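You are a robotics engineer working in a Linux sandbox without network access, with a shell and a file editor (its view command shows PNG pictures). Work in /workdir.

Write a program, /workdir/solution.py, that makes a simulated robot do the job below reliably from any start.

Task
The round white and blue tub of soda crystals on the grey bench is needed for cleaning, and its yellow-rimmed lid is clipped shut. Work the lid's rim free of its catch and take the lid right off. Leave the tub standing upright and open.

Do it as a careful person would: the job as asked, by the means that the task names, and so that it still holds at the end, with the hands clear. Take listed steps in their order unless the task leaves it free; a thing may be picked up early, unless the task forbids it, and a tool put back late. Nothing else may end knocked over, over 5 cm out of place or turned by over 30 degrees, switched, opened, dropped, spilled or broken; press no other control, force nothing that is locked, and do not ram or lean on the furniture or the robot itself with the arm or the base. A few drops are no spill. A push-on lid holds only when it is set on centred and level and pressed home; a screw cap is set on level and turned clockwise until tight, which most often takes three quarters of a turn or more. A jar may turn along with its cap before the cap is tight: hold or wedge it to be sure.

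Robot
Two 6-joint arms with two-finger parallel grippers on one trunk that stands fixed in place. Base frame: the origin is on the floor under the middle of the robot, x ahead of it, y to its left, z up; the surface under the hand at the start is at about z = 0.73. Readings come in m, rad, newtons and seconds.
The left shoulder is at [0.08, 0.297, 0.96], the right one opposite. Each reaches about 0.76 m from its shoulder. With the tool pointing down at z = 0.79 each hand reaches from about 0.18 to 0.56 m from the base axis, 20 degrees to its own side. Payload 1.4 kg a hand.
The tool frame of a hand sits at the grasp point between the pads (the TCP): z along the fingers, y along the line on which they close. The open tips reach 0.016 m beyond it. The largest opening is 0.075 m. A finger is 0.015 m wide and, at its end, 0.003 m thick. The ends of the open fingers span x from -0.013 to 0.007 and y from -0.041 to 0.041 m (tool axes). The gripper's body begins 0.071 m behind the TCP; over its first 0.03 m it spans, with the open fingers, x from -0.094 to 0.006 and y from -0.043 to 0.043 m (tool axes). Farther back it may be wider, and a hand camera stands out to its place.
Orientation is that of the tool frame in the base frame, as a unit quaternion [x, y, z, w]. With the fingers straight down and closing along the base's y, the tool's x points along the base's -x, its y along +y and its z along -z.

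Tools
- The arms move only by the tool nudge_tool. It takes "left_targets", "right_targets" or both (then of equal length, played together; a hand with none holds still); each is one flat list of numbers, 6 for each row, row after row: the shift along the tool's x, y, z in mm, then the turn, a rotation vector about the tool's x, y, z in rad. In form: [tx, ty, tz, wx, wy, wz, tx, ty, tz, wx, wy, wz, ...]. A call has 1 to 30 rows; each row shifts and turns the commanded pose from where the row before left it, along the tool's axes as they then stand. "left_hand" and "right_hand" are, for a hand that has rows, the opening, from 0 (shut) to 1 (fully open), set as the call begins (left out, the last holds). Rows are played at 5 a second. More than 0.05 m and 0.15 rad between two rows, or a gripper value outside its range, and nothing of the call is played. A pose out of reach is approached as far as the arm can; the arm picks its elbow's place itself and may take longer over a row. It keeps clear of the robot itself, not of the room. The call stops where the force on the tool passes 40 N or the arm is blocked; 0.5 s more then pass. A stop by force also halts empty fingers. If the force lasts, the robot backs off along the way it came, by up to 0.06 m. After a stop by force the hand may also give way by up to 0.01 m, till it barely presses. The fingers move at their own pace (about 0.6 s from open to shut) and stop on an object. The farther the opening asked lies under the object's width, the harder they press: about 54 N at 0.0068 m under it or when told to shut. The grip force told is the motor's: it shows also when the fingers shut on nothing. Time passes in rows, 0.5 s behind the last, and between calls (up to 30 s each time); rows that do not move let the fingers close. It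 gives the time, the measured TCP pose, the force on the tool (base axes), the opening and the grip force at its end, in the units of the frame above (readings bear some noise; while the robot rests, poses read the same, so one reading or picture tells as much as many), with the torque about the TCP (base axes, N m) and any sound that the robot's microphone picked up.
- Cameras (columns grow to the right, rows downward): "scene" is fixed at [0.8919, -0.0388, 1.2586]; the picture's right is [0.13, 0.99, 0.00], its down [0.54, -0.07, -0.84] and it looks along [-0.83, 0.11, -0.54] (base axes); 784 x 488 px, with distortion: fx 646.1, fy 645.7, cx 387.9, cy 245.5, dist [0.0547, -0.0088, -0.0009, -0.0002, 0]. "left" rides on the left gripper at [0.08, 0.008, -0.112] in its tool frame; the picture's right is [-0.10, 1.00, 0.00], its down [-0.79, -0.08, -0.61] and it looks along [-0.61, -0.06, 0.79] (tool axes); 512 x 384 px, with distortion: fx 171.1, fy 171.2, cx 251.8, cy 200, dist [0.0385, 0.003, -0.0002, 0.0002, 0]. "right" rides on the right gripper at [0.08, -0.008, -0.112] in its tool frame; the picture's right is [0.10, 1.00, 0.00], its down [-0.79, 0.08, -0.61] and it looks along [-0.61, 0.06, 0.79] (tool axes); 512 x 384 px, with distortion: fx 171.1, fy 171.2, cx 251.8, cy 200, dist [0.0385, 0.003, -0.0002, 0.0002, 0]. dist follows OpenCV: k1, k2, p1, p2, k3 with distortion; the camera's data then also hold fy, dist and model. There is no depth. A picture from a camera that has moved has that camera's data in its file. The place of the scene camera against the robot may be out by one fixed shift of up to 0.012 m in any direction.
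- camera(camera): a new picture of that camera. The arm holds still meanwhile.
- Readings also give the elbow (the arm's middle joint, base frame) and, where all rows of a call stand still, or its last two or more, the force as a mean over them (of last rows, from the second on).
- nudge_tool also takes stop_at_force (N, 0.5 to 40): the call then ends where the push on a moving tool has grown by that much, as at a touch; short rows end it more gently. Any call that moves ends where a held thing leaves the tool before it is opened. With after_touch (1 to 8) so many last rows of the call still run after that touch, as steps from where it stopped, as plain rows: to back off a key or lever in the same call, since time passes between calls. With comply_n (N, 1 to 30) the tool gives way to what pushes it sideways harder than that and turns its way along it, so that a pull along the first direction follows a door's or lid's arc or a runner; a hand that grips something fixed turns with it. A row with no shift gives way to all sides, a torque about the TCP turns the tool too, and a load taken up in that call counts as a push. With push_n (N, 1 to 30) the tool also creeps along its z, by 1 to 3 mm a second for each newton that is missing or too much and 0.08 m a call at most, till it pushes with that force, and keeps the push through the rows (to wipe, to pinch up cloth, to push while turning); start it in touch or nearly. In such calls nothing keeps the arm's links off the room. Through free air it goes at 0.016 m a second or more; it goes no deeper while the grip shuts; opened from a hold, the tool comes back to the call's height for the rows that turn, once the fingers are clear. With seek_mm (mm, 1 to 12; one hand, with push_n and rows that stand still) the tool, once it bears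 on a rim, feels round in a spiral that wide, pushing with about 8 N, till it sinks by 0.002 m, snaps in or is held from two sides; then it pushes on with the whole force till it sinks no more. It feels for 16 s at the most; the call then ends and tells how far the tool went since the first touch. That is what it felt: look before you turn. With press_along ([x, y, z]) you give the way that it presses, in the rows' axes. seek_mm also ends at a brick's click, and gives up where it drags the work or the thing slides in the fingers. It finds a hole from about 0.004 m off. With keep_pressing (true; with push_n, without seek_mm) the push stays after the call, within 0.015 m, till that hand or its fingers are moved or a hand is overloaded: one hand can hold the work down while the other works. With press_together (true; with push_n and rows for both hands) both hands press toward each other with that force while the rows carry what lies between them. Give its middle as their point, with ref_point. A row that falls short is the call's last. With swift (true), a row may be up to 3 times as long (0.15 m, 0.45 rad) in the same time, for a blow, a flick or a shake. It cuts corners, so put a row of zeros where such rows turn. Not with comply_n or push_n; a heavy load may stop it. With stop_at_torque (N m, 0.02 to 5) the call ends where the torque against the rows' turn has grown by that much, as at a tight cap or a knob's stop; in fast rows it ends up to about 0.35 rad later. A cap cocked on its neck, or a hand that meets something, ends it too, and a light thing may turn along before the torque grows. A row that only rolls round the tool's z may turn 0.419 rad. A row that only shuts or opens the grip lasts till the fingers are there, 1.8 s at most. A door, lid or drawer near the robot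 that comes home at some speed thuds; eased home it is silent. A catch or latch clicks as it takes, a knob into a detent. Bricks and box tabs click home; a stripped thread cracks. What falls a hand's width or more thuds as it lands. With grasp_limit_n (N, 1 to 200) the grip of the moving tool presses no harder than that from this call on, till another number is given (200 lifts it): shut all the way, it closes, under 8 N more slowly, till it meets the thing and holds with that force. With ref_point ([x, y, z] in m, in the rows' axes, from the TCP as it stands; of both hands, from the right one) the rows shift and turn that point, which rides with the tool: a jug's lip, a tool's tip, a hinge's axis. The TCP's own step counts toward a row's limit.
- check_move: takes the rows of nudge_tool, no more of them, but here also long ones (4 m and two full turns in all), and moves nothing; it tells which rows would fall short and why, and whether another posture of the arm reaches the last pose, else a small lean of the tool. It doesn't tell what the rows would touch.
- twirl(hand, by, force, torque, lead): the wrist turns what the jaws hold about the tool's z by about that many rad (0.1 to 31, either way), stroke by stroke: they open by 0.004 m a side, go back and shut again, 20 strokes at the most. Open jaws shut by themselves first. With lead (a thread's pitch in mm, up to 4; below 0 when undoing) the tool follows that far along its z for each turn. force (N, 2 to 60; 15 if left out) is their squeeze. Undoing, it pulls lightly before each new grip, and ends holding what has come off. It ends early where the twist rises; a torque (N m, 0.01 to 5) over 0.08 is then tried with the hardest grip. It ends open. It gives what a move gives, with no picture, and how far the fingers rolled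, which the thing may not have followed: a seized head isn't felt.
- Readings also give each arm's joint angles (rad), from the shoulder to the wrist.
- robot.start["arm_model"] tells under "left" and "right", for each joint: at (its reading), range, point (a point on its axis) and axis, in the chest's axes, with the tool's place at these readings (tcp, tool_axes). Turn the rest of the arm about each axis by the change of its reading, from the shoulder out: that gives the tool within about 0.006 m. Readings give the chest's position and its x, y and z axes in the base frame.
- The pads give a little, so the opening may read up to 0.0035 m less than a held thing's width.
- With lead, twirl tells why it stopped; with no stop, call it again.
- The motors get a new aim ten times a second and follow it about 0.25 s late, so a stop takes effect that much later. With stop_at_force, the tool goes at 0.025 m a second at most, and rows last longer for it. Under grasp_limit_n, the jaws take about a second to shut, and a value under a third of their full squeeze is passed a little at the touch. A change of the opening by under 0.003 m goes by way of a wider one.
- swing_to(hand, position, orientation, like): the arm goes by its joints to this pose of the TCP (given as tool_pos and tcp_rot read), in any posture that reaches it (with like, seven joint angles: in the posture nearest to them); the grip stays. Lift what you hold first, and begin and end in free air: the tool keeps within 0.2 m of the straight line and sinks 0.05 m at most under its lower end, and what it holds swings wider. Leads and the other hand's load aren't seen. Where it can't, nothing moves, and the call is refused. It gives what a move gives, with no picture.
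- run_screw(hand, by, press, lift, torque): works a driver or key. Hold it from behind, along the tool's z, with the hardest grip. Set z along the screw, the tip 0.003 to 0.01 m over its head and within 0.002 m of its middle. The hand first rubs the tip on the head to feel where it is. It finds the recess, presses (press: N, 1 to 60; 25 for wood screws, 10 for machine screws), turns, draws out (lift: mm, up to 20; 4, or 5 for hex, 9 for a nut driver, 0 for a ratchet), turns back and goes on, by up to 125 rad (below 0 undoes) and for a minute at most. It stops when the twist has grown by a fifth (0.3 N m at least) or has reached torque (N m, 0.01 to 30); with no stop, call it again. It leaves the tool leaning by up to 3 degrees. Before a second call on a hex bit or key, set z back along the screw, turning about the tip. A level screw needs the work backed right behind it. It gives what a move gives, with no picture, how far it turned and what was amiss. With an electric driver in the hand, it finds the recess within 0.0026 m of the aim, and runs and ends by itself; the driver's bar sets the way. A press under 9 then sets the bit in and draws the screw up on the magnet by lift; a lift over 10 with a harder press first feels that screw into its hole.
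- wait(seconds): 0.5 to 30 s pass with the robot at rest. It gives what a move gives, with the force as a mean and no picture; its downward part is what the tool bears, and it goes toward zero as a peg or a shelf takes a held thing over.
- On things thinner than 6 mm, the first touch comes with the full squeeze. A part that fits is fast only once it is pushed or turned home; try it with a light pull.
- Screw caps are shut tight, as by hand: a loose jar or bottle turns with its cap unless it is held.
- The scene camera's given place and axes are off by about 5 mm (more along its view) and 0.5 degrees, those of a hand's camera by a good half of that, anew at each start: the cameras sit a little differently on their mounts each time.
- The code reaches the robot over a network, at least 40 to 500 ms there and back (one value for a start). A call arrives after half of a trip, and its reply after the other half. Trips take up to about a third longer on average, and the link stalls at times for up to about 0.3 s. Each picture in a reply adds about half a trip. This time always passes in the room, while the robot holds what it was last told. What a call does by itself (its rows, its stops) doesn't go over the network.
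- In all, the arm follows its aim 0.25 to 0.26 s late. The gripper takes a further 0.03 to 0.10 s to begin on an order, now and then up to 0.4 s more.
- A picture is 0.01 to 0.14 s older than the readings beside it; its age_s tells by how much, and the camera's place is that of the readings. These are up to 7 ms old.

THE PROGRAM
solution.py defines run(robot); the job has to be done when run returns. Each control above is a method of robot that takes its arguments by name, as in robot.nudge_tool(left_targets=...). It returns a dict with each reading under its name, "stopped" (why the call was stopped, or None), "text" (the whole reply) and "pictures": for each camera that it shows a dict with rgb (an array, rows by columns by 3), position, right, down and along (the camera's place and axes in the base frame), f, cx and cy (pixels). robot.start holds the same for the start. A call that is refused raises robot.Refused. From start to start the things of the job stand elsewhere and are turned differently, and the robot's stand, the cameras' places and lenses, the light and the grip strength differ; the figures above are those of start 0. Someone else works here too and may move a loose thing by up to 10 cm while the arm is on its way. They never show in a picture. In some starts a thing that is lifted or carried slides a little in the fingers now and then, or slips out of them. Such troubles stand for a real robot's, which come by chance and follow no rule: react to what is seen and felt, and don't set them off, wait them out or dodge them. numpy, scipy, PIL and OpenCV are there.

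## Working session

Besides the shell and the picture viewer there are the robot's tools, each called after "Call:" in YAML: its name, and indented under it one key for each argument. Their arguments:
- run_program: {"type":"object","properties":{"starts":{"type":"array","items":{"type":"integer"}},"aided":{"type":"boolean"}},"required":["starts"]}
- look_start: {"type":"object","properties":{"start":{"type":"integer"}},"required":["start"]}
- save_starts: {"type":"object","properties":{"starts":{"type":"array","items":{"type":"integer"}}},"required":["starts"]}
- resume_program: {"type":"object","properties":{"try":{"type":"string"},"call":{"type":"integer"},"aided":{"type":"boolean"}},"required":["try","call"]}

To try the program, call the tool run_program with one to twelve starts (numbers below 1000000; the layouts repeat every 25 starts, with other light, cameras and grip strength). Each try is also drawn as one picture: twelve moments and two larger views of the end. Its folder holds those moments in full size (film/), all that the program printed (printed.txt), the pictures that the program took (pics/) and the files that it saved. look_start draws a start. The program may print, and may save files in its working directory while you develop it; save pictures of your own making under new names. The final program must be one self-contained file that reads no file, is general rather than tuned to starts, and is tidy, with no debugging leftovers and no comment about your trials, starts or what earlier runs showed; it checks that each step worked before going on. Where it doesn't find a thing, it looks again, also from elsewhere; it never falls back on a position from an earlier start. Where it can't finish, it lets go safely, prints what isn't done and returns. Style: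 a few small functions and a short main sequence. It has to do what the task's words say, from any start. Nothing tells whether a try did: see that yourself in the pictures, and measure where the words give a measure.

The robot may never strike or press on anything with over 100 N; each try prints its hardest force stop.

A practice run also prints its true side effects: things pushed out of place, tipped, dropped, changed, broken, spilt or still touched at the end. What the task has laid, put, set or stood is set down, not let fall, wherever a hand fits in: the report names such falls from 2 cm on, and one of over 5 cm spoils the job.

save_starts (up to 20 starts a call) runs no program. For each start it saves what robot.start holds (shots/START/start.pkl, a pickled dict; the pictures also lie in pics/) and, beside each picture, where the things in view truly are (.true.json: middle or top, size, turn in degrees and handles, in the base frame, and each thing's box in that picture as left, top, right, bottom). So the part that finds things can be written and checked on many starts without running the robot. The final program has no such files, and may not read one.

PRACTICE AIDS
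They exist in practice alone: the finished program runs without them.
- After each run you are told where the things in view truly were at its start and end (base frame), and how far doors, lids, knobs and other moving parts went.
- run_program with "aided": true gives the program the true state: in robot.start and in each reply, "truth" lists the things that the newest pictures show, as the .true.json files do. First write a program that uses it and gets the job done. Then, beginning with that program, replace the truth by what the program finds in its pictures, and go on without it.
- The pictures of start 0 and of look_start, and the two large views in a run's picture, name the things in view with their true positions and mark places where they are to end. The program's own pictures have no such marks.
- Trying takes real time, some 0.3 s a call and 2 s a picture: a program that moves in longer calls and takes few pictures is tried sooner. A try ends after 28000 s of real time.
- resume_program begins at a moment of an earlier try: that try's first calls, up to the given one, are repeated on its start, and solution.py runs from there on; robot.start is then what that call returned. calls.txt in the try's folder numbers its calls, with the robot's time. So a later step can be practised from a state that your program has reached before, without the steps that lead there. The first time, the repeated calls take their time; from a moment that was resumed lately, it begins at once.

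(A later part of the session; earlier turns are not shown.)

```bash
cd /workdir; cat dev/v4/main.py
```

```text
"""Unclip the lid of the soda tub, lift it off and lay it on the bench.

One hand backs the tub. From the other side, shut fingertips go against the wall just under the
rim and are spread: the lower one holds the wall down while the upper one lifts the rim out of
its catch. The loose lid is then pinched by its rim and laid on a clear patch of the bench.
"""
import re
from collections import namedtuple
from itertools import product

import cv2
import numpy as np
from scipy.optimize import least_squares
from scipy.spatial.transform import Rotation

UP = np.array([0.0, 0.0, 1.0])
BENCH_Z = 0.73
LID_ABOVE_BENCH = 0.106
LID_R, LID_H, LABEL_R, WALL_R = 0.0578, 0.010, 0.0475, 0.054
FINGERTIP = np.array([-0.003, 0.0, 0.016])  # tool frame: middle of the shut tips' edge
TIP_CORNER = np.array([0.007, 0.0, 0.016])  # tool frame: that edge's corner on the camera's side
LEAD = 0.11  # how far the lower prying tip advances on the upper one, per unit of opening
SETBACK = np.radians(8)  # the brace starts this far beyond opposite, as pressing tips slide toward the robot
HOLD, LIFT = 0.022, 0.08  # how deep the carried lid lies in the fingers, and how far it is lifted
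LAY_PITCH, LEAVE_PITCH = np.radians([20, 35])
FAR_EDGE_DOWN = (2 * LID_R - HOLD) * np.sin(LAY_PITCH)  # how far the tilted lid reaches under the tips
CELL, HOLE_PITCH = 0.002, 0.1

Pose = namedtuple("Pose", "p R")
Lid = namedtuple("Lid", "centre up score")
# Tips at the wall: heading of the tub's middle from them, their depth under the lid's middle,
# the hand's angles (off that heading, down, about itself) and the side that its camera is on.
Stance = namedtuple("Stance", "inward below slant pitch cant flip")


class GiveUp(Exception):
    """The job cannot be finished."""


# ---------------------------------------------------------------- geometry

def unit(v):
    return v / np.linalg.norm(v)


def turn(vector):
    return cv2.Rodrigues(np.asarray(vector, float))[0]


def tilt_to(up):
    return turn(np.cross(UP, up))


def turn_between(start, end):
    """Rotation vector, in the axes of start, that leads to end."""
    return Rotation.from_matrix(start.T @ end).as_rotvec()


def between(start, end):
    """Ten even steps from one pose to another."""
    return [Pose(start.p + share * (end.p - start.p), start.R @ turn(share * turn_between(start.R, end.R)))
            for share in np.linspace(0.1, 1, 10)]


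def level(heading):
    return np.array([np.cos(heading), np.sin(heading), 0.0])


def hand_axes(heading, pitch, flip):
    """Fingers pitched down along heading; camera to their left (flip 1), right (-1) or under them (0)."""
    z = level(heading) * np.cos(pitch) - UP * np.sin(pitch)
    y = level(heading + np.pi / 2)
    return np.column_stack([np.cross(y, z), y, z]) @ turn([0, 0, flip * np.pi / 2])


def circle(centre, up, radius):
    angle = np.linspace(0, 2 * np.pi, 48, endpoint=False)[:, None]
    x = unit(np.cross(up, [0.3, 1.0, 0.0]))
    return centre + radius * (np.cos(angle) * x + np.sin(angle) * np.cross(up, x))


# ---------------------------------------------------------------- arm

class Arm:
    """One arm: its model, its last readings (pose) and the pose it was last told to take (aim)."""

    JOINTS = [0, 1, 3, 4, 5, 6]
    DRAG = np.array([0.004, 0.014, 0.006, 0.005, 0.006, 0.003])  # rad that friction holds each joint back
    STIFFNESS = np.array([80, 80, 80, 10, 10, 10])  # N m per rad

    def __init__(self, robot, side, sounds):
        model, chest = robot.start["arm_model"][side], np.array(robot.start["chest position"])
        self.robot, self.side, self.sign = robot, side, 1 if side == "left" else -1
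        self.rest, self.axes = np.array(model["at"])[self.JOINTS], np.array(model["axis"])[self.JOINTS]
        self.points = np.array(model["point"])[self.JOINTS] + chest
        self.low, self.high = (np.array(model["range"])[self.JOINTS] + [0.03, -0.03]).T
        self.low[2] = 0.45  # the elbow stays bent
        self.tool = Pose(model["tcp"] + chest, Rotation.from_matrix(np.transpose(model["tool_axes"])).as_matrix())
        self.sounds, self.camera_error = sounds, None
        self.read(robot.start)
        self.goal = self.aim = self.pose

    def read(self, reply):
        self.pose = Pose(np.array(reply[self.side + "_tool_pos"]),
                         Rotation.from_quat(reply[self.side + "_tcp_rot"]).as_matrix())
        self.joints = np.array(reply[self.side + "_joint angles"])[self.JOINTS]
        self.width = reply[self.side + "_grip_width"]
        self.listen(reply)

    def listen(self, reply):
        self.sounds += re.findall("pop|snap", str(reply.get("heard")))

    def bearing(self, point):
        return np.arctan2(*(point - self.points[0])[1::-1])

    def forward(self, joints):
        """Tool pose and Jacobian at these joint angles."""
        R, shift, points, axes = np.eye(3), np.zeros(3), [], []
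        for angle, axis, point in zip(joints - self.rest, self.axes, self.points):
            points.append(R @ point + shift)
            axes.append(R @ axis)
            R = R @ turn(unit(axis) * angle)
            shift = points[-1] - R @ point
        p = R @ self.tool.p + shift
        return Pose(p, R @ self.tool.R), np.hstack([np.cross(axes, p - np.array(points)), axes]).T

    def solve(self, goal, joints=None):
        """Joint angles for goal and whether they reach it; at a joint's end the orientation gives way."""
        if joints is None:
            joints = np.array([-self.sign * self.bearing(goal.p), 0.8, 1.2, -0.5, 1.57, 0.0])
        weight = np.repeat([1.0, 0.08], 3)
        for _ in range(40):
            pose, jacobian = self.forward(joints)
            error = weight * np.r_[goal.p - pose.p, pose.R @ turn_between(pose.R, goal.R)]
            jacobian, free = jacobian * weight[:, None], np.ones(6)
            for _ in range(2):
                J = jacobian * free
                step = np.linalg.solve(J.T @ J + 2e-5 * np.eye(6), J.T @ error)
                free *= ~(((joints <= self.low) & (step < 0)) | ((joints >= self.high) & (step > 0)))
            joints = np.clip(joints + step / max(1, np.abs(step).max() / 0.4), self.low, self.high)
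            if np.abs(step).max() < 1e-3:
                break
        return joints, np.linalg.norm(error) < 1e-3

    def ease(self, *poses):
        """0 if a pose is out of reach, 1 if the elbow is well bent in all: near straight, the readings stray far."""
        return min(reached * min(1, joints[2] / 0.85) for joints, reached in map(self.solve, poses))

    def rows(self, poses):
        """The poses as nudge_tool's rows, going on from the aim."""
        return [float(x) for before, pose in zip([self.aim] + poses, poses)
                for x in (*(before.R.T @ (pose.p - before.p) * 1000), *turn_between(before.R, pose.R))]

    def pressing(self, force):
        """The aim that makes the soft arm press with this force where it stands."""
        joints = self.solve(self.goal, self.joints)[0]
        return self.forward(joints + force @ self.forward(joints)[1][:3] / self.STIFFNESS)[0]

    def outermost(self, lean):
        """The shoulder's least inward swing at this lean of the upper arm: a drawer juts out on the left."""
        return 0.25 - 0.7 * max(0, lean - 0.6) if self.side == "left" else -np.pi

    def path(self, goal, step):
        """The reachable pose nearest to goal, and aims about step apart that lead there by way of the joints."""
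        start = self.solve(self.aim, self.joints)[0]
        near = np.linalg.norm(turn_between(self.aim.R, goal.R)) < 0.5
        end = self.solve(goal, start if near else None)[0]
        last, poses = end + self.DRAG * np.clip((end - self.joints) / 0.003, -1, 1), [self.aim]
        beyond = [max(0, self.outermost(joints[1]) - joints[0]) for joints in (start, last)]
        for share in np.linspace(0, 1, 120):
            joints = start + (last - start) * share
            joints[0] = max(joints[0], self.outermost(joints[1]) - np.interp(share, [0, 1], beyond))
            pose = self.forward(joints)[0]
            if share == 1 or np.linalg.norm(pose.p - poses[-1].p) > step \
                    or np.linalg.norm(turn_between(poses[-1].R, pose.R)) > 0.11:
                poses.append(pose)
        return self.forward(end)[0], poses[1:]

    def move(self, goal, step=0.03, opening=None, **stops):
        self.goal, poses = self.path(goal, step)
        follow({self: poses}, opening, **stops)

    def may_move(self, goal):
        """Whether the arm gets to goal without meeting the robot's own body."""
        poses = self.path(goal, 0.04)[1][::-2][::-1]
        return "fall short" not in self.robot.check_move(**{self.side + "_targets": self.rows(poses)})["text"]

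    def shift(self, by, step=0.03, **stops):
        self.move(Pose(self.goal.p + by, self.goal.R), step, **stops)

    def grip(self, opening):
        follow({self: [self.aim] * 3}, opening)

    def picture(self):
        """A picture from the hand; the first that shows the fingers shut corrects the camera's place."""
        reply = self.robot.camera(camera=self.side)
        self.listen(reply)
        pic = dict(reply["pictures"][self.side])
        if self.camera_error is None and self.width < 0.001:
            self.camera_error = camera_error(pic, self.pose)
        if self.camera_error is not None:
            pic["position"] = pic["position"] + self.pose.R @ self.camera_error
        return pic


def follow(paths, opening=None, **stops):
    """Play each arm's poses, all arms in step; where they are cut short, the arms' aims stay there."""
    robot, length = next((arm.robot, len(poses)) for arm, poses in paths.items())
    hands = {} if opening is None else {arm.side + "_hand": opening for arm in paths}
    for first in range(0, length, 30):
        rows = {arm.side + "_targets": arm.rows(poses[first:first + 30]) for arm, poses in paths.items()}
        reply = robot.nudge_tool(**rows, **hands, **stops)
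        for arm, poses in paths.items():
            arm.read(reply)
            arm.aim = poses[:first + 30][-1]
        if reply["stopped"] or any(float(gap) > 0.004 for gap in re.findall(r"short by ([\d.]+) m", reply["text"])):
            for arm in paths:
                arm.goal = arm.aim = arm.pose
            return


# ---------------------------------------------------------------- seeing the lid

def camera_axes(pic):
    return np.array([pic["right"], pic["down"], pic["along"]], float)


def flatten(pic, points):
    """Points as seen by an ideal camera of focal length 1."""
    seen = (points - pic["position"]) @ camera_axes(pic).T
    return seen[:, :2] / np.maximum(seen[:, 2:], 0.01)


def pixels(pic, points):
    flat = flatten(pic, points)
    r2 = (flat ** 2).sum(1, keepdims=True)
    return flat * (1 + pic["dist"][0] * r2 + pic["dist"][1] * r2 ** 2) * [pic["f"], pic["fy"]] + [pic["cx"], pic["cy"]]


def finger_outline(grow):
    """Points along the outline of the shut fingers (tool frame), grown outward by grow."""
    z = np.linspace(-0.046, 0.014, 40)
    y = np.interp(z, [-0.05, -0.012, 0.0, 0.014], [0.0215, 0.006, 0.0037, 0.0015]) + grow
    y, z = np.r_[y, -y, np.zeros(8)], np.r_[z, z, np.full(8, 0.0155 + 2 * grow)]
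    return np.column_stack([np.full(len(z), TIP_CORNER[0]), y, z])


def camera_error(pic, tool):
    """The shift of the hand's camera (tool axes) that puts the shut fingers where it shows them."""
    grey = np.log(cv2.GaussianBlur(pic["rgb"].mean(2).astype(np.float32), (0, 0), 0.7) + 10)
    shifts = np.mgrid[-27:28, -27:28].reshape(2, -1).T * 0.0003 @ camera_axes(pic)[:2]

    def shade(grow):
        points = tool.p + finger_outline(grow) @ tool.R.T - shifts[:, None]
        where = pixels(pic, points.reshape(-1, 3)).astype(np.float32).reshape(len(shifts), -1, 2)
        return cv2.remap(grey, where, None, cv2.INTER_LINEAR)

    return tool.R.T @ shifts[np.sqrt(np.abs(shade(0.0007) - shade(-0.0007))).mean(1).argmax()]


def yellow_mask(pic):
    """Yellow pixels at double size; near clear yellow, a washed-out one counts too."""
    image = cv2.GaussianBlur(cv2.resize(pic["rgb"], None, fx=2, fy=2).astype(np.float32), (0, 0), 1.0)
    cast = np.median((pic["rgb"] + 10.0) / (pic["rgb"][..., 1:2] + 10.0), (0, 1))
    glare = np.clip((image[..., :2].min(2) - 190) / 50, 0, 1)
    r, g, b = (image / cast ** (1 - glare[..., None])).transpose(2, 0, 1)
    yellow = np.where(g - b > 0.57 * (r - b), (np.minimum(r, 1.15 * g) - b) / (r + 20), 0)
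    near = cv2.dilate((yellow > 0.33 - 0.15 * glare).astype(np.uint8), np.ones((31, 31), np.uint8))
    return near & (yellow > 0.2 - 0.16 * glare)


def lid_shapes(pic, centre, up):
    """Points whose hull is the lid's outline, and those whose hull is not yellow (label or tub)."""
    half = up * LID_H / 2
    shapes = [np.vstack([circle(centre - half, up, LID_R), circle(centre + 0.6 * half, up, LID_R),
                         circle(centre + half, up, LID_R - 0.002)])]
    height = (pic["position"] - centre) @ up
    if height > LID_H:
        shapes.append(circle(centre + 0.8 * half, up, LABEL_R))
    elif height < -LID_H:
        shapes.append(np.vstack([circle(centre - half, up, WALL_R), circle(centre - 10 * half, up, WALL_R)]))
    return shapes


def edge_gaps(pic, edge, centre, up):
    """Pixels from each edge point to the nearest outline of a lid placed so."""
    gaps = []
    for shape in lid_shapes(pic, centre, up):
        hull = cv2.convexHull(flatten(pic, shape).astype(np.float32))[:, 0].astype(float)
        normal = (np.roll(hull, -1, 0) - hull)[:, ::-1] * [1, -1]
        normal /= np.linalg.norm(normal, axis=1, keepdims=True) + 1e-12
        gaps.append((edge @ normal.T - (normal * hull).sum(1)).max(1) * pic["f"])
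    return np.where(np.abs(gaps[0]) < np.abs(gaps[-1]), gaps[0], gaps[-1])


def fit_lid(pic, mask, edge, guess, leeway):
    """Fit the lid to the yellow edge; leeway holds how far it may be from guess (x, y, z, lean)."""
    spread = np.array([*leeway, leeway[-1]])

    def place(change):
        return guess.centre + change[:3], unit(guess.up + np.r_[change[3:], 0])

    def cost(change, scale):
        gaps = edge_gaps(pic, edge, *place(change)) / scale
        return np.r_[gaps / np.sqrt(1 + gaps ** 2) * np.sqrt(60 / len(gaps)), change / spread]

    change = np.zeros(5)
    for scale in (12, 4, 1.2, 0.6):
        change = least_squares(cost, change, x_scale=[.01, .01, .01, .1, .1], max_nfev=12, ftol=1e-4, args=(scale,)).x
    expected = np.zeros_like(mask)
    for value, shape in zip((1, 0), lid_shapes(pic, *place(change))):
        corners = np.clip(pixels(pic, shape) * 2 + 0.5, -4000, 4000).round().astype(np.int32)
        cv2.fillConvexPoly(expected, cv2.convexHull(corners), value)
    on_outline = (np.abs(edge_gaps(pic, edge, *place(change))) < 1.2).mean()
    return Lid(*place(change), on_outline * (expected & mask).sum() / max(expected.sum(), 1))


def yellow_patches(pic, mask):
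    """Edge points (flattened) of the largest yellow patches."""
    lens = np.array([[pic["f"], 0, pic["cx"]], [0, pic["fy"], pic["cy"]], [0, 0, 1]])
    _, labels, stats, _ = cv2.connectedComponentsWithStats(cv2.dilate(mask, np.ones((15, 15), np.uint8)))
    for label in np.argsort(-stats[1:, cv2.CC_STAT_AREA])[:5] + 1:
        points = np.vstack(cv2.findContours(mask * (labels == label), cv2.RETR_LIST, cv2.CHAIN_APPROX_NONE)[0])
        points = points[((points > 1) & (points < np.array(mask.shape[::-1]) - 2)).all((1, 2))]
        if len(points) >= 80:
            outermost = (points[:, 0] @ circle(0, UP, 1.0)[:, :2].T).argmax(0)  # these tell its size
            points = (np.vstack([points[::max(1, len(points) // 150)], points[outermost]]) - 0.5) / 2
            yield cv2.undistortPoints(points, lens, np.array(pic["dist"], float))[:, 0]


def rough_places(pic, edge, height):
    """Where a lid with this edge may be: judged by its size and, seen from above, by its height."""
    rays = np.column_stack([edge, np.ones(len(edge))]) @ camera_axes(pic)
    rays /= np.linalg.norm(rays, axis=1, keepdims=True)
    a, b = rays[list(np.unravel_index(np.argmin(rays @ rays.T), (len(rays),) * 2))]
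    middle = unit(a + b)
    distances = [2 * LID_R / np.linalg.norm(a - b)]
    if middle[2] < -0.3:
        distances.append((height - pic["position"][2]) / middle[2])
    return [pic["position"] + middle * distance for distance in distances]


def best_lid(found):
    return max((lid for lid in found if lid.score > 0.35), key=lambda lid: lid.score, default=None)


def find_lid(pic, height=BENCH_Z + LID_ABOVE_BENCH):
    """The lid at about this height in the picture, or None."""
    mask = yellow_mask(pic)
    found = [fit_lid(pic, mask, edge, Lid(centre, UP, 0), (0.05, 0.05, 0.03, 0.08))
             for edge in yellow_patches(pic, mask)
             for centre in rough_places(pic, edge, height) if abs(centre[2] - height) < 0.08]
    return best_lid(lid for lid in found if abs(lid.centre[2] - height) < 0.05)


def find_lid_again(pic, known):
    """The lid close to where it was known to be, or None."""
    mask, found = yellow_mask(pic), []
    for edge in yellow_patches(pic, mask):
        rough = rough_places(pic, edge, known.centre[2])[0]
        if np.linalg.norm(rough - known.centre) < 0.08:
            nod = 0.1 * unit(rough - pic["position"])
            guesses = [Lid(known.centre + rise * UP, known.up, 0) for rise in (0, 0.012, -0.012)]
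            guesses += [Lid(rough, unit(known.up + lean), 0) for lean in (0, nod, -nod)]
            found += [fit_lid(pic, mask, edge, guess, (0.02, 0.02, 0.02, 0.08)) for guess in guesses]
    return best_lid(lid for lid in found if np.linalg.norm(lid.centre - known.centre) < 0.06)
```

```bash
cd /workdir; cat dev/v4/act.py; cat dev/v4/mk.sh dev/v4/mkfinal.sh; cat dev/v4/x6.py dev/v4/x7.py; cat dev/v4/log.py
```

```text
# ---------------------------------------------------------------- seeing the bench

def bench_map(pic, tub):
    """The bench around the tub as from straight above (log colours), and each cell's place as x + iy."""
    steps = np.arange(-0.4, 0.4, CELL)
    places = tub + steps[:, None] + 1j * steps
    where = pixels(pic, np.column_stack([places.real.ravel(), places.imag.ravel(), np.full(places.size, BENCH_Z)]))
    where = where.astype(np.float32).reshape(*places.shape, 2)
    view = cv2.remap(np.log(pic["rgb"].astype(np.float32) + 20), where, None, cv2.INTER_LINEAR)
    return cv2.GaussianBlur(view, (0, 0), 0.8), places


def distance_from(mask):
    return cv2.distanceTransform((~mask).astype(np.uint8), cv2.DIST_L2, 5) * CELL


def read_bench(view):
    """Each cell's distance from the nearest thing or edge, and the cells of small dark dots."""
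    plain = cv2.morphologyEx(view, cv2.MORPH_CLOSE, np.ones((9, 9), np.uint8))
    change = cv2.morphologyEx(cv2.GaussianBlur(plain, (0, 0), 1.5), cv2.MORPH_GRADIENT, np.ones((5, 5), np.uint8))
    shade = plain.mean(2)
    room = distance_from((change.max(2) > 0.11) | (shade < np.median(shade[shade > 1]) - 0.6))
    _, _, stats, middles = cv2.connectedComponentsWithStats(((plain - view).mean(2) > 0.2).astype(np.uint8))
    column, row = middles[stats[:, 2:4].max(1) < 8].round().astype(int).T
    alone = room[row, column] > 0.008
    return room, (row[alone], column[alone])


def depth_on_bench(places, dots, tub):
    """How far places lie within the rectangle round the tub and the dots that form the bench's grid of holes."""
    gaps = (dots[:, None] - dots) / HOLE_PITCH
    axis = np.exp(0.25j * np.angle((gaps[np.abs(np.abs(gaps) - 1) < 0.08] ** 4).sum()))
    holes = dots[(np.abs((gaps / axis) ** 4 - 1) < 0.35).any(1)]
    known, places = np.r_[holes, tub] / axis, places / axis
    return np.min([places.real - known.real.min(), known.real.max() - places.real,
                   places.imag - known.imag.min(), known.imag.max() - places.imag], 0)


def clear_spots(pic, lid):
    """Points of the bench near the tub with room for the lid, the best first."""
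    tub = complex(*lid.centre[:2])
    view, places = bench_map(pic, tub)
    room, dots = read_bench(view)
    depth, away = depth_on_bench(places, places[dots], tub), np.abs(places - tub)
    merit = np.minimum(room, 0.09) + 0.5 * np.minimum(depth, 0.04) - 0.15 * np.abs(away - 0.17)
    fit = (room > LID_R + 0.005) & (depth > -0.005) & (np.indices(room.shape) % 8 == 0).all(0)
    return [np.array([spot.real, spot.imag, BENCH_Z]) for spot in places[fit][np.argsort(-merit[fit])]]


# ---------------------------------------------------------------- planning

def heading_of(stance):
    return stance.inward - stance.flip * stance.slant


def way_in(stance):
    return level((stance.inward + heading_of(stance)) / 2)


def wall_pose(lid, stance, depth):
    """The hand with the corner of its tips depth beyond the tub's wall."""
    lean = tilt_to(lid.up)
    R = lean @ hand_axes(heading_of(stance), stance.pitch, stance.flip) @ turn([0, 0, stance.flip * stance.cant])
    corner = depth * way_in(stance) - WALL_R * level(stance.inward) - stance.below * UP
    return Pose(lid.centre + lean @ corner - R @ TIP_CORNER, R)


def standoff_pose(lid, stance):
    """The hand short of the lid and above it, with all of it in view."""
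    R = wall_pose(lid, stance, 0).R
    return Pose(lid.centre - 0.115 * level(heading_of(stance)) - 0.03 * R[:, 0] + 0.065 * UP, R)


def lay_pose(arm, spot, height, pitch=LAY_PITCH):
    """The hand, pitched down, with its tips height above where it would hold a lid lying at spot."""
    heading = arm.bearing(spot)
    R = hand_axes(heading, pitch, -arm.sign)
    return Pose(spot - (LID_R - HOLD) * level(heading) + height * UP - R @ FINGERTIP, R)


def easiest(arm, lid, stances):
    """How easily the arm takes the best of the stances, and that stance; earlier ones are preferred."""
    rated = [(arm.ease(wall_pose(lid, stance, 0.02), wall_pose(lid, stance, -0.03), standoff_pose(lid, stance))
              * 0.99 ** rank, stance) for rank, stance in enumerate(stances)]
    return max(rated) if max(rated)[0] else (0, None)


def pry_stances(arm, helper, lid):
    """Stances on opposite sides of the tub, for the prying hand and the bracing one (None if out of reach)."""
    pairs = []
    for rank, inward in enumerate(-arm.sign * np.radians([85, 95, 75, 105, 65, 55, 45])):
        ease, stance = easiest(arm, lid, (
            Stance(inward, 0.0115, slant, pitch, np.arcsin((LEAD + np.sin(pitch)) / np.sin(slant)), -arm.sign)
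            for pitch, slant in product(np.radians([0, 3, 6]), np.radians([25, 35]))))
        brace_ease, brace = easiest(helper, lid, (
            Stance(inward + np.pi + arm.sign * SETBACK, 0.02, slant, pitch, 0, arm.sign)
            for pitch, slant in product(np.radians([30, 22, 14]), np.radians([33, 48, 63, 78]))))
        pairs.append((ease * (0.1 + brace_ease) * 0.995 ** rank, -rank, stance, brace))
    return max(pairs)[2:]


def pinch_stance(arm, lid):
    return easiest(arm, lid, (
        Stance(arm.bearing(lid.centre) - arm.sign * away, -0.001, -0.19, pitch, 0, -arm.sign)
        for pitch, away in product(np.radians([0, 4, 8, 12, 16]), np.radians([20, 30, 10, 40, 0, 50, 60]))))[1]


def clears_tub(arm, spot, lid, margin):
    """Whether the lid at spot, and the hand that lays it there, keep off the tub."""
    ahead, aside, _ = (lid.centre - spot) @ turn(UP * arm.bearing(spot))
    return np.hypot(ahead, aside) > 0.125 + margin and (ahead > 0.045 + margin or abs(aside) > 0.145 + margin)


def can_lay(arm, spot):
    lowest = [lay_pose(arm, spot, FAR_EDGE_DOWN), lay_pose(arm, spot - 0.05 * level(arm.bearing(spot)), 0, LEAVE_PITCH)]
    return arm.ease(lay_pose(arm, spot, LID_ABOVE_BENCH + LIFT), *lowest) == 1 and all(map(arm.may_move, lowest))


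# ---------------------------------------------------------------- looking

def rise(arm):
    if arm.goal.p[2] < BENCH_Z + 0.17:
        arm.shift(UP * (BENCH_Z + 0.19 - arm.goal.p[2]))


def hover(arm, heading, reach, opening=None):
    """Hold the hand high over the bench at this heading and reach; far out, it tilts so that the elbow stays bent."""
    rise(arm)
    heading, excess = min(heading, -arm.outermost(0)), max(0, reach - 0.4)
    place = np.r_[(arm.points[0] + (reach - 0.6 * excess) * level(heading))[:2], BENCH_Z + 0.275]
    arm.move(Pose(place, hand_axes(heading, 1.4 - 1.8 * excess, 0)), opening=opening)


def park(arm):
    hover(arm, 0.4 * arm.sign, 0.27)


def overlook(arm, point, short=0.14):
    """Take a picture from above, with the hand that much short of point."""
    hover(arm, arm.bearing(point), max(0.25, np.linalg.norm((point - arm.points[0])[:2]) - short), 0.0)
    return arm.picture()


def locate(arms):
    """Where the lid is on the tub: from the scene camera, else from a hand above the bench."""
    for arm in arms:
        park(arm)
    lid = find_lid(arm.robot.camera(camera="scene")["pictures"]["scene"])
    for (x, y), arm in product(((0.6, 0.05), (0.48, -0.05), (0.65, 0.25)), arms):
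        if lid is None:
            lid = find_lid(overlook(arm, np.array([x, y * arm.sign, BENCH_Z])))
            park(arm)
    if lid is None:
        raise GiveUp("no lid is seen on the tub")
    return Lid(np.r_[lid.centre[:2], BENCH_Z + LID_ABOVE_BENCH], UP, lid.score)


def choose_spot(arm, lid):
    """A clear patch of the bench on which the hand can lay the lid."""
    for aside, short in ((0, 0.24), (0.12, 0.12), (-0.12, 0.2), (0.2, 0.3)):
        pic = overlook(arm, lid.centre + arm.sign * aside * level(np.pi / 2), short)
        for spot in clear_spots(pic, lid):
            if clears_tub(arm, spot, lid, 0.02) and can_lay(arm, spot):
                return spot
    raise GiveUp("there is no room to lay the lid, which lies loose on the tub")


def lid_lies_on_bench(arm, spot):
    return any(find_lid(overlook(arm, spot, short), spot[2] + LID_H) for short in (0.1, 0.2))


def shows_open_mouth(pic, centre):
    """Whether a white disc of the tub's width, with no yellow across it, shows near centre."""
    centres = centre + np.mgrid[-12:13, -12:13, :1].T.reshape(-1, 1, 3) * 0.005

    def sample(image, radius):
        where = pixels(pic, (centres + circle(0, UP, radius)).reshape(-1, 3)).astype(np.float32)
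        return cv2.remap(image, where.reshape(len(centres), -1, 2), None, cv2.INTER_LINEAR, None, cv2.BORDER_REPLICATE)

    white, yellow = pic["rgb"].min(2).astype(np.float32) + 10, yellow_mask(pic)[::2, ::2]
    contrast = np.median(np.minimum(sample(white, 0.02), sample(white, 0.046)) / sample(white, 0.066), 1)
    covered = np.mean([sample(yellow, radius) for radius in (0.02, 0.035, 0.051)], (0, 2))
    return contrast.max() > 1.3 and covered[contrast.argmax()] < 0.02


def tub_stands_open(arm, lid):
    return any(shows_open_mouth(overlook(arm, lid.centre, short), lid.centre) for short in (0.08, 0.14))


# ---------------------------------------------------------------- working the lid

def lid_is_loose(arm):
    """The catch pops as it lets go, and snaps if it takes again."""
    return arm.sounds[-1:] == ["pop"]


def holds_lid(arm):
    return 0.001 < arm.width < 0.016


def close_in(arm, lid, stance, opening):
    """Bring the tips near the wall by the hand's camera; the lid as that shows it, or None if it has gone."""
    arm.move(standoff_pose(lid, stance), opening=opening)
    seen = find_lid(arm.picture())
    if seen is None or np.linalg.norm((seen.centre - lid.centre)[:2]) > 0.05:
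        return None
    for depth, step in ((-0.03, 0.02), (-0.008, 0.006)):
        for _ in range(3):
            arm.move(wall_pose(seen, stance, depth), step)
            before, seen = seen, find_lid_again(arm.picture(), seen)
            if seen is None:
                return None
            if np.linalg.norm(seen.centre - before.centre) < -depth / 2:
                break
    return seen


def back_off(arm, stance):
    arm.shift(-0.035 * way_in(stance), 0.01)
    rise(arm)


def squeeze(stances, force):
    """Ease the hands' push toward the tub's middle up or down to this force."""
    follow({arm: between(arm.aim, arm.pressing(force * level(stance.inward))) for arm, stance in stances.items()})


def set_on_wall(stances, seen):
    """Put the tips to the wall, unless the tub has moved since the hands last saw it."""
    now = {arm: find_lid_again(arm.picture(), lid) for arm, lid in seen.items()}
    if not all(now[arm] and np.linalg.norm(now[arm].centre - seen[arm].centre) < 0.012 for arm in seen):
        return False
    for arm, stance in stances.items():
        arm.move(wall_pose(now[arm], stance, -0.001), 0.004)
    return True


def pry(arm, stances, lid, force):
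    """With the tub pressed between the hands, open the arm's tips between wall and rim; the lid as last seen."""
    seen = {}
    for hand, stance in stances.items():
        if all(seen.values()):
            seen[hand] = close_in(hand, lid, stance, 0.0)
    if all(seen.values()) and set_on_wall(stances, seen):
        squeeze(stances, force)
        for hand in stances: hand.picture()  #DEV
        arm.grip(0.3)
        squeeze(stances, 0)
    for hand in reversed(seen):
        back_off(hand, stances[hand])
    return seen.get(arm)


def unclip(arms):
    """Pry at the rim until the catch lets go; the arm that reaches the lid, and where the lid is."""
    for force in (8, 8, 10, 10, 13, 13):
        lid = locate(arms)
        for arm, helper in (arms, arms[::-1]):
            stance, brace = pry_stances(arm, helper, lid)
            if stance:
                break
        else:
            raise GiveUp("the tub is out of reach")
        if not lid_is_loose(arm):
            seen = pry(arm, {helper: brace, arm: stance}, lid, force) if brace else pry(arm, {arm: stance}, lid, 3)
            lid = seen._replace(up=UP) if seen else lid
            park(helper)
        if lid_is_loose(arm):
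            return arm, lid
    raise GiveUp("the lid is still clipped on")


def deepen_hold(arm, stance):
    """Draw the pinched lid part of the way off, rest it on the tub's brim and take hold further in."""
    way, clear = level(heading_of(stance)), 0.018 + 2 * LID_R * np.sin(stance.pitch)
    for by in (clear * UP, -0.025 * way, (0.004 - clear) * UP):
        arm.shift(by, 0.005)
    arm.picture()  #DEV
    arm.grip(0.45)
    arm.shift(0.02 * way - 0.003 * UP, 0.005)
    arm.grip(0.0)
    arm.picture()  #DEV


def take_lid(arm, lid, spot):
    """Pinch the loose lid by its rim and lift it clear of the tub; where it was, or None if it is not held."""
    stance = pinch_stance(arm, lid)
    if stance is None:
        raise GiveUp("the loose lid is out of reach")
    seen = close_in(arm, lid, stance, 0.45)
    if seen and clears_tub(arm, spot, seen, 0):
        arm.move(wall_pose(seen, stance, 0.006), 0.004)
        arm.grip(0.0)
        if holds_lid(arm) and lid_is_loose(arm):
            deepen_hold(arm, stance)
        if holds_lid(arm) and lid_is_loose(arm):
            arm.shift(LIFT * UP, 0.008)
            if holds_lid(arm):
                return seen
        arm.grip(0.45)
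    back_off(arm, stance)
    return None


def lay_lid(arm, spot):
    """Lower the lid's far edge onto the bench, then let the near edge down on the lower finger."""
    for height, pitch, step in ((LID_ABOVE_BENCH + LIFT, 0, 0.02), (FAR_EDGE_DOWN + 0.03, LAY_PITCH, 0.02),
                                (FAR_EDGE_DOWN + 0.002, LAY_PITCH, 0.005)):
        arm.move(lay_pose(arm, spot, height, pitch), step)
        if not holds_lid(arm):
            print("The lid slipped out of the fingers.")
            return
    arm.picture()  #DEV
    arm.grip(0.4)
    arm.picture()  #DEV
    arm.move(lay_pose(arm, spot, 0.0135, LEAVE_PITCH), 0.005, stop_at_force=15)
    arm.picture()  #DEV
    arm.shift(-0.045 * level(arm.bearing(spot)), 0.006)
    arm.picture()  #DEV


def let_go(arm):
    if holds_lid(arm):
        arm.shift(-(arm.goal.p[2] - BENCH_Z) * UP, 0.005, stop_at_force=8)
        arm.grip(0.45)
    rise(arm)


def open_tub(arms):
    """Take the lid off the tub; whether it is then seen lying flat on the bench."""
    for _ in range(4):
        arm, lid = unclip(arms)
        spot = choose_spot(arm, lid)
        taken = take_lid(arm, lid, spot)
        if taken:
            spot[2] = taken.centre[2] - LID_ABOVE_BENCH
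            lay_lid(arm, spot)
        if tub_stands_open(arm, taken or lid):
            return lid_lies_on_bench(arm, spot)
    raise GiveUp("the tub is not seen standing open")


def run(robot):
    sounds = []
    arms = [Arm(robot, side, sounds) for side in ("left", "right")]
    try:
        laid = open_tub(arms)
        print("The tub stands open;", "its lid lies on the bench." if laid else "its lid is not seen lying flat.")
    except (GiveUp, robot.Refused) as trouble:
        print("Not done:", trouble)
        for arm in arms:
            let_go(arm)
#!/bin/bash
cd /workdir/dev/v4; cat main.py act.py "$@" > /workdir/solution.py
#!/bin/bash
cd /workdir/dev/v4; cat main.py act.py | grep -v '#DEV' > /workdir/solution.py


_shift = Arm.shift; _drops = [0]
def _dshift(arm, by, *a, **k):
    _shift(arm, by, *a, **k)
    if abs(by[2] - LIFT) < 1e-9 and not _drops[0]:
        _drops[0] = 1; arm.grip(0.4); arm.grip(0.0); L('  DROPPED')
Arm.shift = _dshift


_move = Arm.move; _drops = [0]; _lay = lay_lid
def lay_lid(arm, spot):
    if not _drops[0]:
        _drops[0] = 1
        goal = lay_pose(arm, spot, LID_ABOVE_BENCH + LIFT, 0)
        arm.move(between(arm.goal, goal)[5], 0.02); arm.grip(1.0); arm.shift(-0.03 * arm.goal.R[:, 2]); arm.grip(0.0); L('  DROPPED')
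    _lay(arm, spot)


# ---- dev logging
np.set_printoptions(precision=3, suppress=True, linewidth=200)
_log = open('log.txt', 'w'); _n = [0]
def L(*a): print(*a, file=_log, flush=True)
def _fmt(x):
    if isinstance(x, Lid): return f'Lid({(x.centre*1000).round(1)} {x.up[:2]} {x.score:.2f})'
    if isinstance(x, np.ndarray): return str((x*1000).round(1))
    if isinstance(x, Stance): return f'St(in {np.degrees(x.inward):.0f} sl {np.degrees(x.slant):.0f} p {np.degrees(x.pitch):.0f} c {np.degrees(x.cant):.0f} {x.flip})'
    if isinstance(x, (tuple, list)): return '(' + ' '.join(map(_fmt, x[:4])) + ')'
    return 'pic' if isinstance(x, dict) else str(x)
def _wrap(name):
    f = globals().get(name)
    if f is None: return
    def g(*a, **k):
        r = f(*a, **k); L(' ', name, '->', _fmt(r)); return r
    globals()[name] = g
for _x in 'camera_error find_lid pry_stances pinch_stance close_in unclip take_lid lay_lid locate choose_spot lid_lies_on_bench tub_stands_open'.split(): _wrap(_x)
class _Spy:
    def __init__(s, r): s.r = r; s.start = r.start; s.Refused = r.Refused; s.n = 0
    def __getattr__(s, name):
        def call(**k):
            rep = getattr(s.r, name)(**k); s.n += 1
            side = 'right' if 'right_targets' in k and 'left_targets' not in k else 'left'
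            notes = [l for l in rep['text'].split('\n') if l.strip() and not l.startswith(('left_', 'right_', 'chest', 'clock', 'taken', 'stops so far', 'truth')) and 'picture' not in l and 'joints allow' not in l]
            if name == 'check_move': L(s.n, 'check', rep['text'][:60])
            elif name == 'camera':
                t = rep.get('truth') or []; t = (t['things'] if isinstance(t, dict) else t) or []
                L(s.n, 'camera', k['camera'], *[f"{x['name'][-3:]} {x['centre']} y{x['yaw']:.0f} t{x['tilt']}" for x in t if x['name'] in ('lid', 'soda crystals tub')], *notes)
                cv2.imwrite(f'c{s.n:03d}.jpg', rep['pictures'][k['camera']]['rgb'][:, :, ::-1])
            else:
                L(s.n, f"t={rep['clock']:.1f}", side[0], len(k.get(side + '_targets', [])) // 6, 'rows', (np.array(rep[side + '_tool_pos']) * 1000).round(1), 'F', rep[side + '_force'], 'w', rep[side + '_grip_width'], rep[side + '_grasp_force'], 'q', np.round(rep[side + '_joint angles'], 2)[[0, 1, 3, 4, 5, 6]], *(['RF', rep['right_force']] if len([x for x in k if 'targets' in x]) > 1 else []), *notes)
            return rep
        return call
_run = run
def run(robot): _run(_Spy(robot))

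_pic = Arm.picture
def _picture(arm):
    pic = _pic(arm); lid = _last.get(arm.side)
    if lid is not None and np.linalg.norm(arm.pose.p - lid.centre) < 0.11 and abs(arm.pose.p[2] - lid.centre[2]) < 0.04: lid = _again(pic, lid)
    else: lid = None
    if lid is not None:
        d = lid.centre - arm.pose.p - arm.pose.R @ TIP_CORNER
        below = d @ lid.up; d = d - below * lid.up; n = unit(d); R = arm.pose.R; ydown = -R[:, 1] * np.sign(R[2, 1])
        L(f"  geo gap {np.linalg.norm(d)*1000-54:.1f} below {below*1000:.1f} slant {np.degrees(np.arcsin(np.cross(R[:,2], n) @ lid.up)):.0f} lead {ydown @ n:.2f} pitch {np.degrees(np.arcsin(-R[:,2] @ lid.up)):.1f} az {np.degrees(np.arctan2(n[1],n[0])):.0f} score {lid.score:.2f}")
    return pic
Arm.picture = _picture; _last = {}; _again = find_lid_again; _wp = wall_pose
def wall_pose(lid, stance, depth):
    _last['left' if stance.flip < 0 else 'right'] = lid; return _wp(lid, stance, depth)
```

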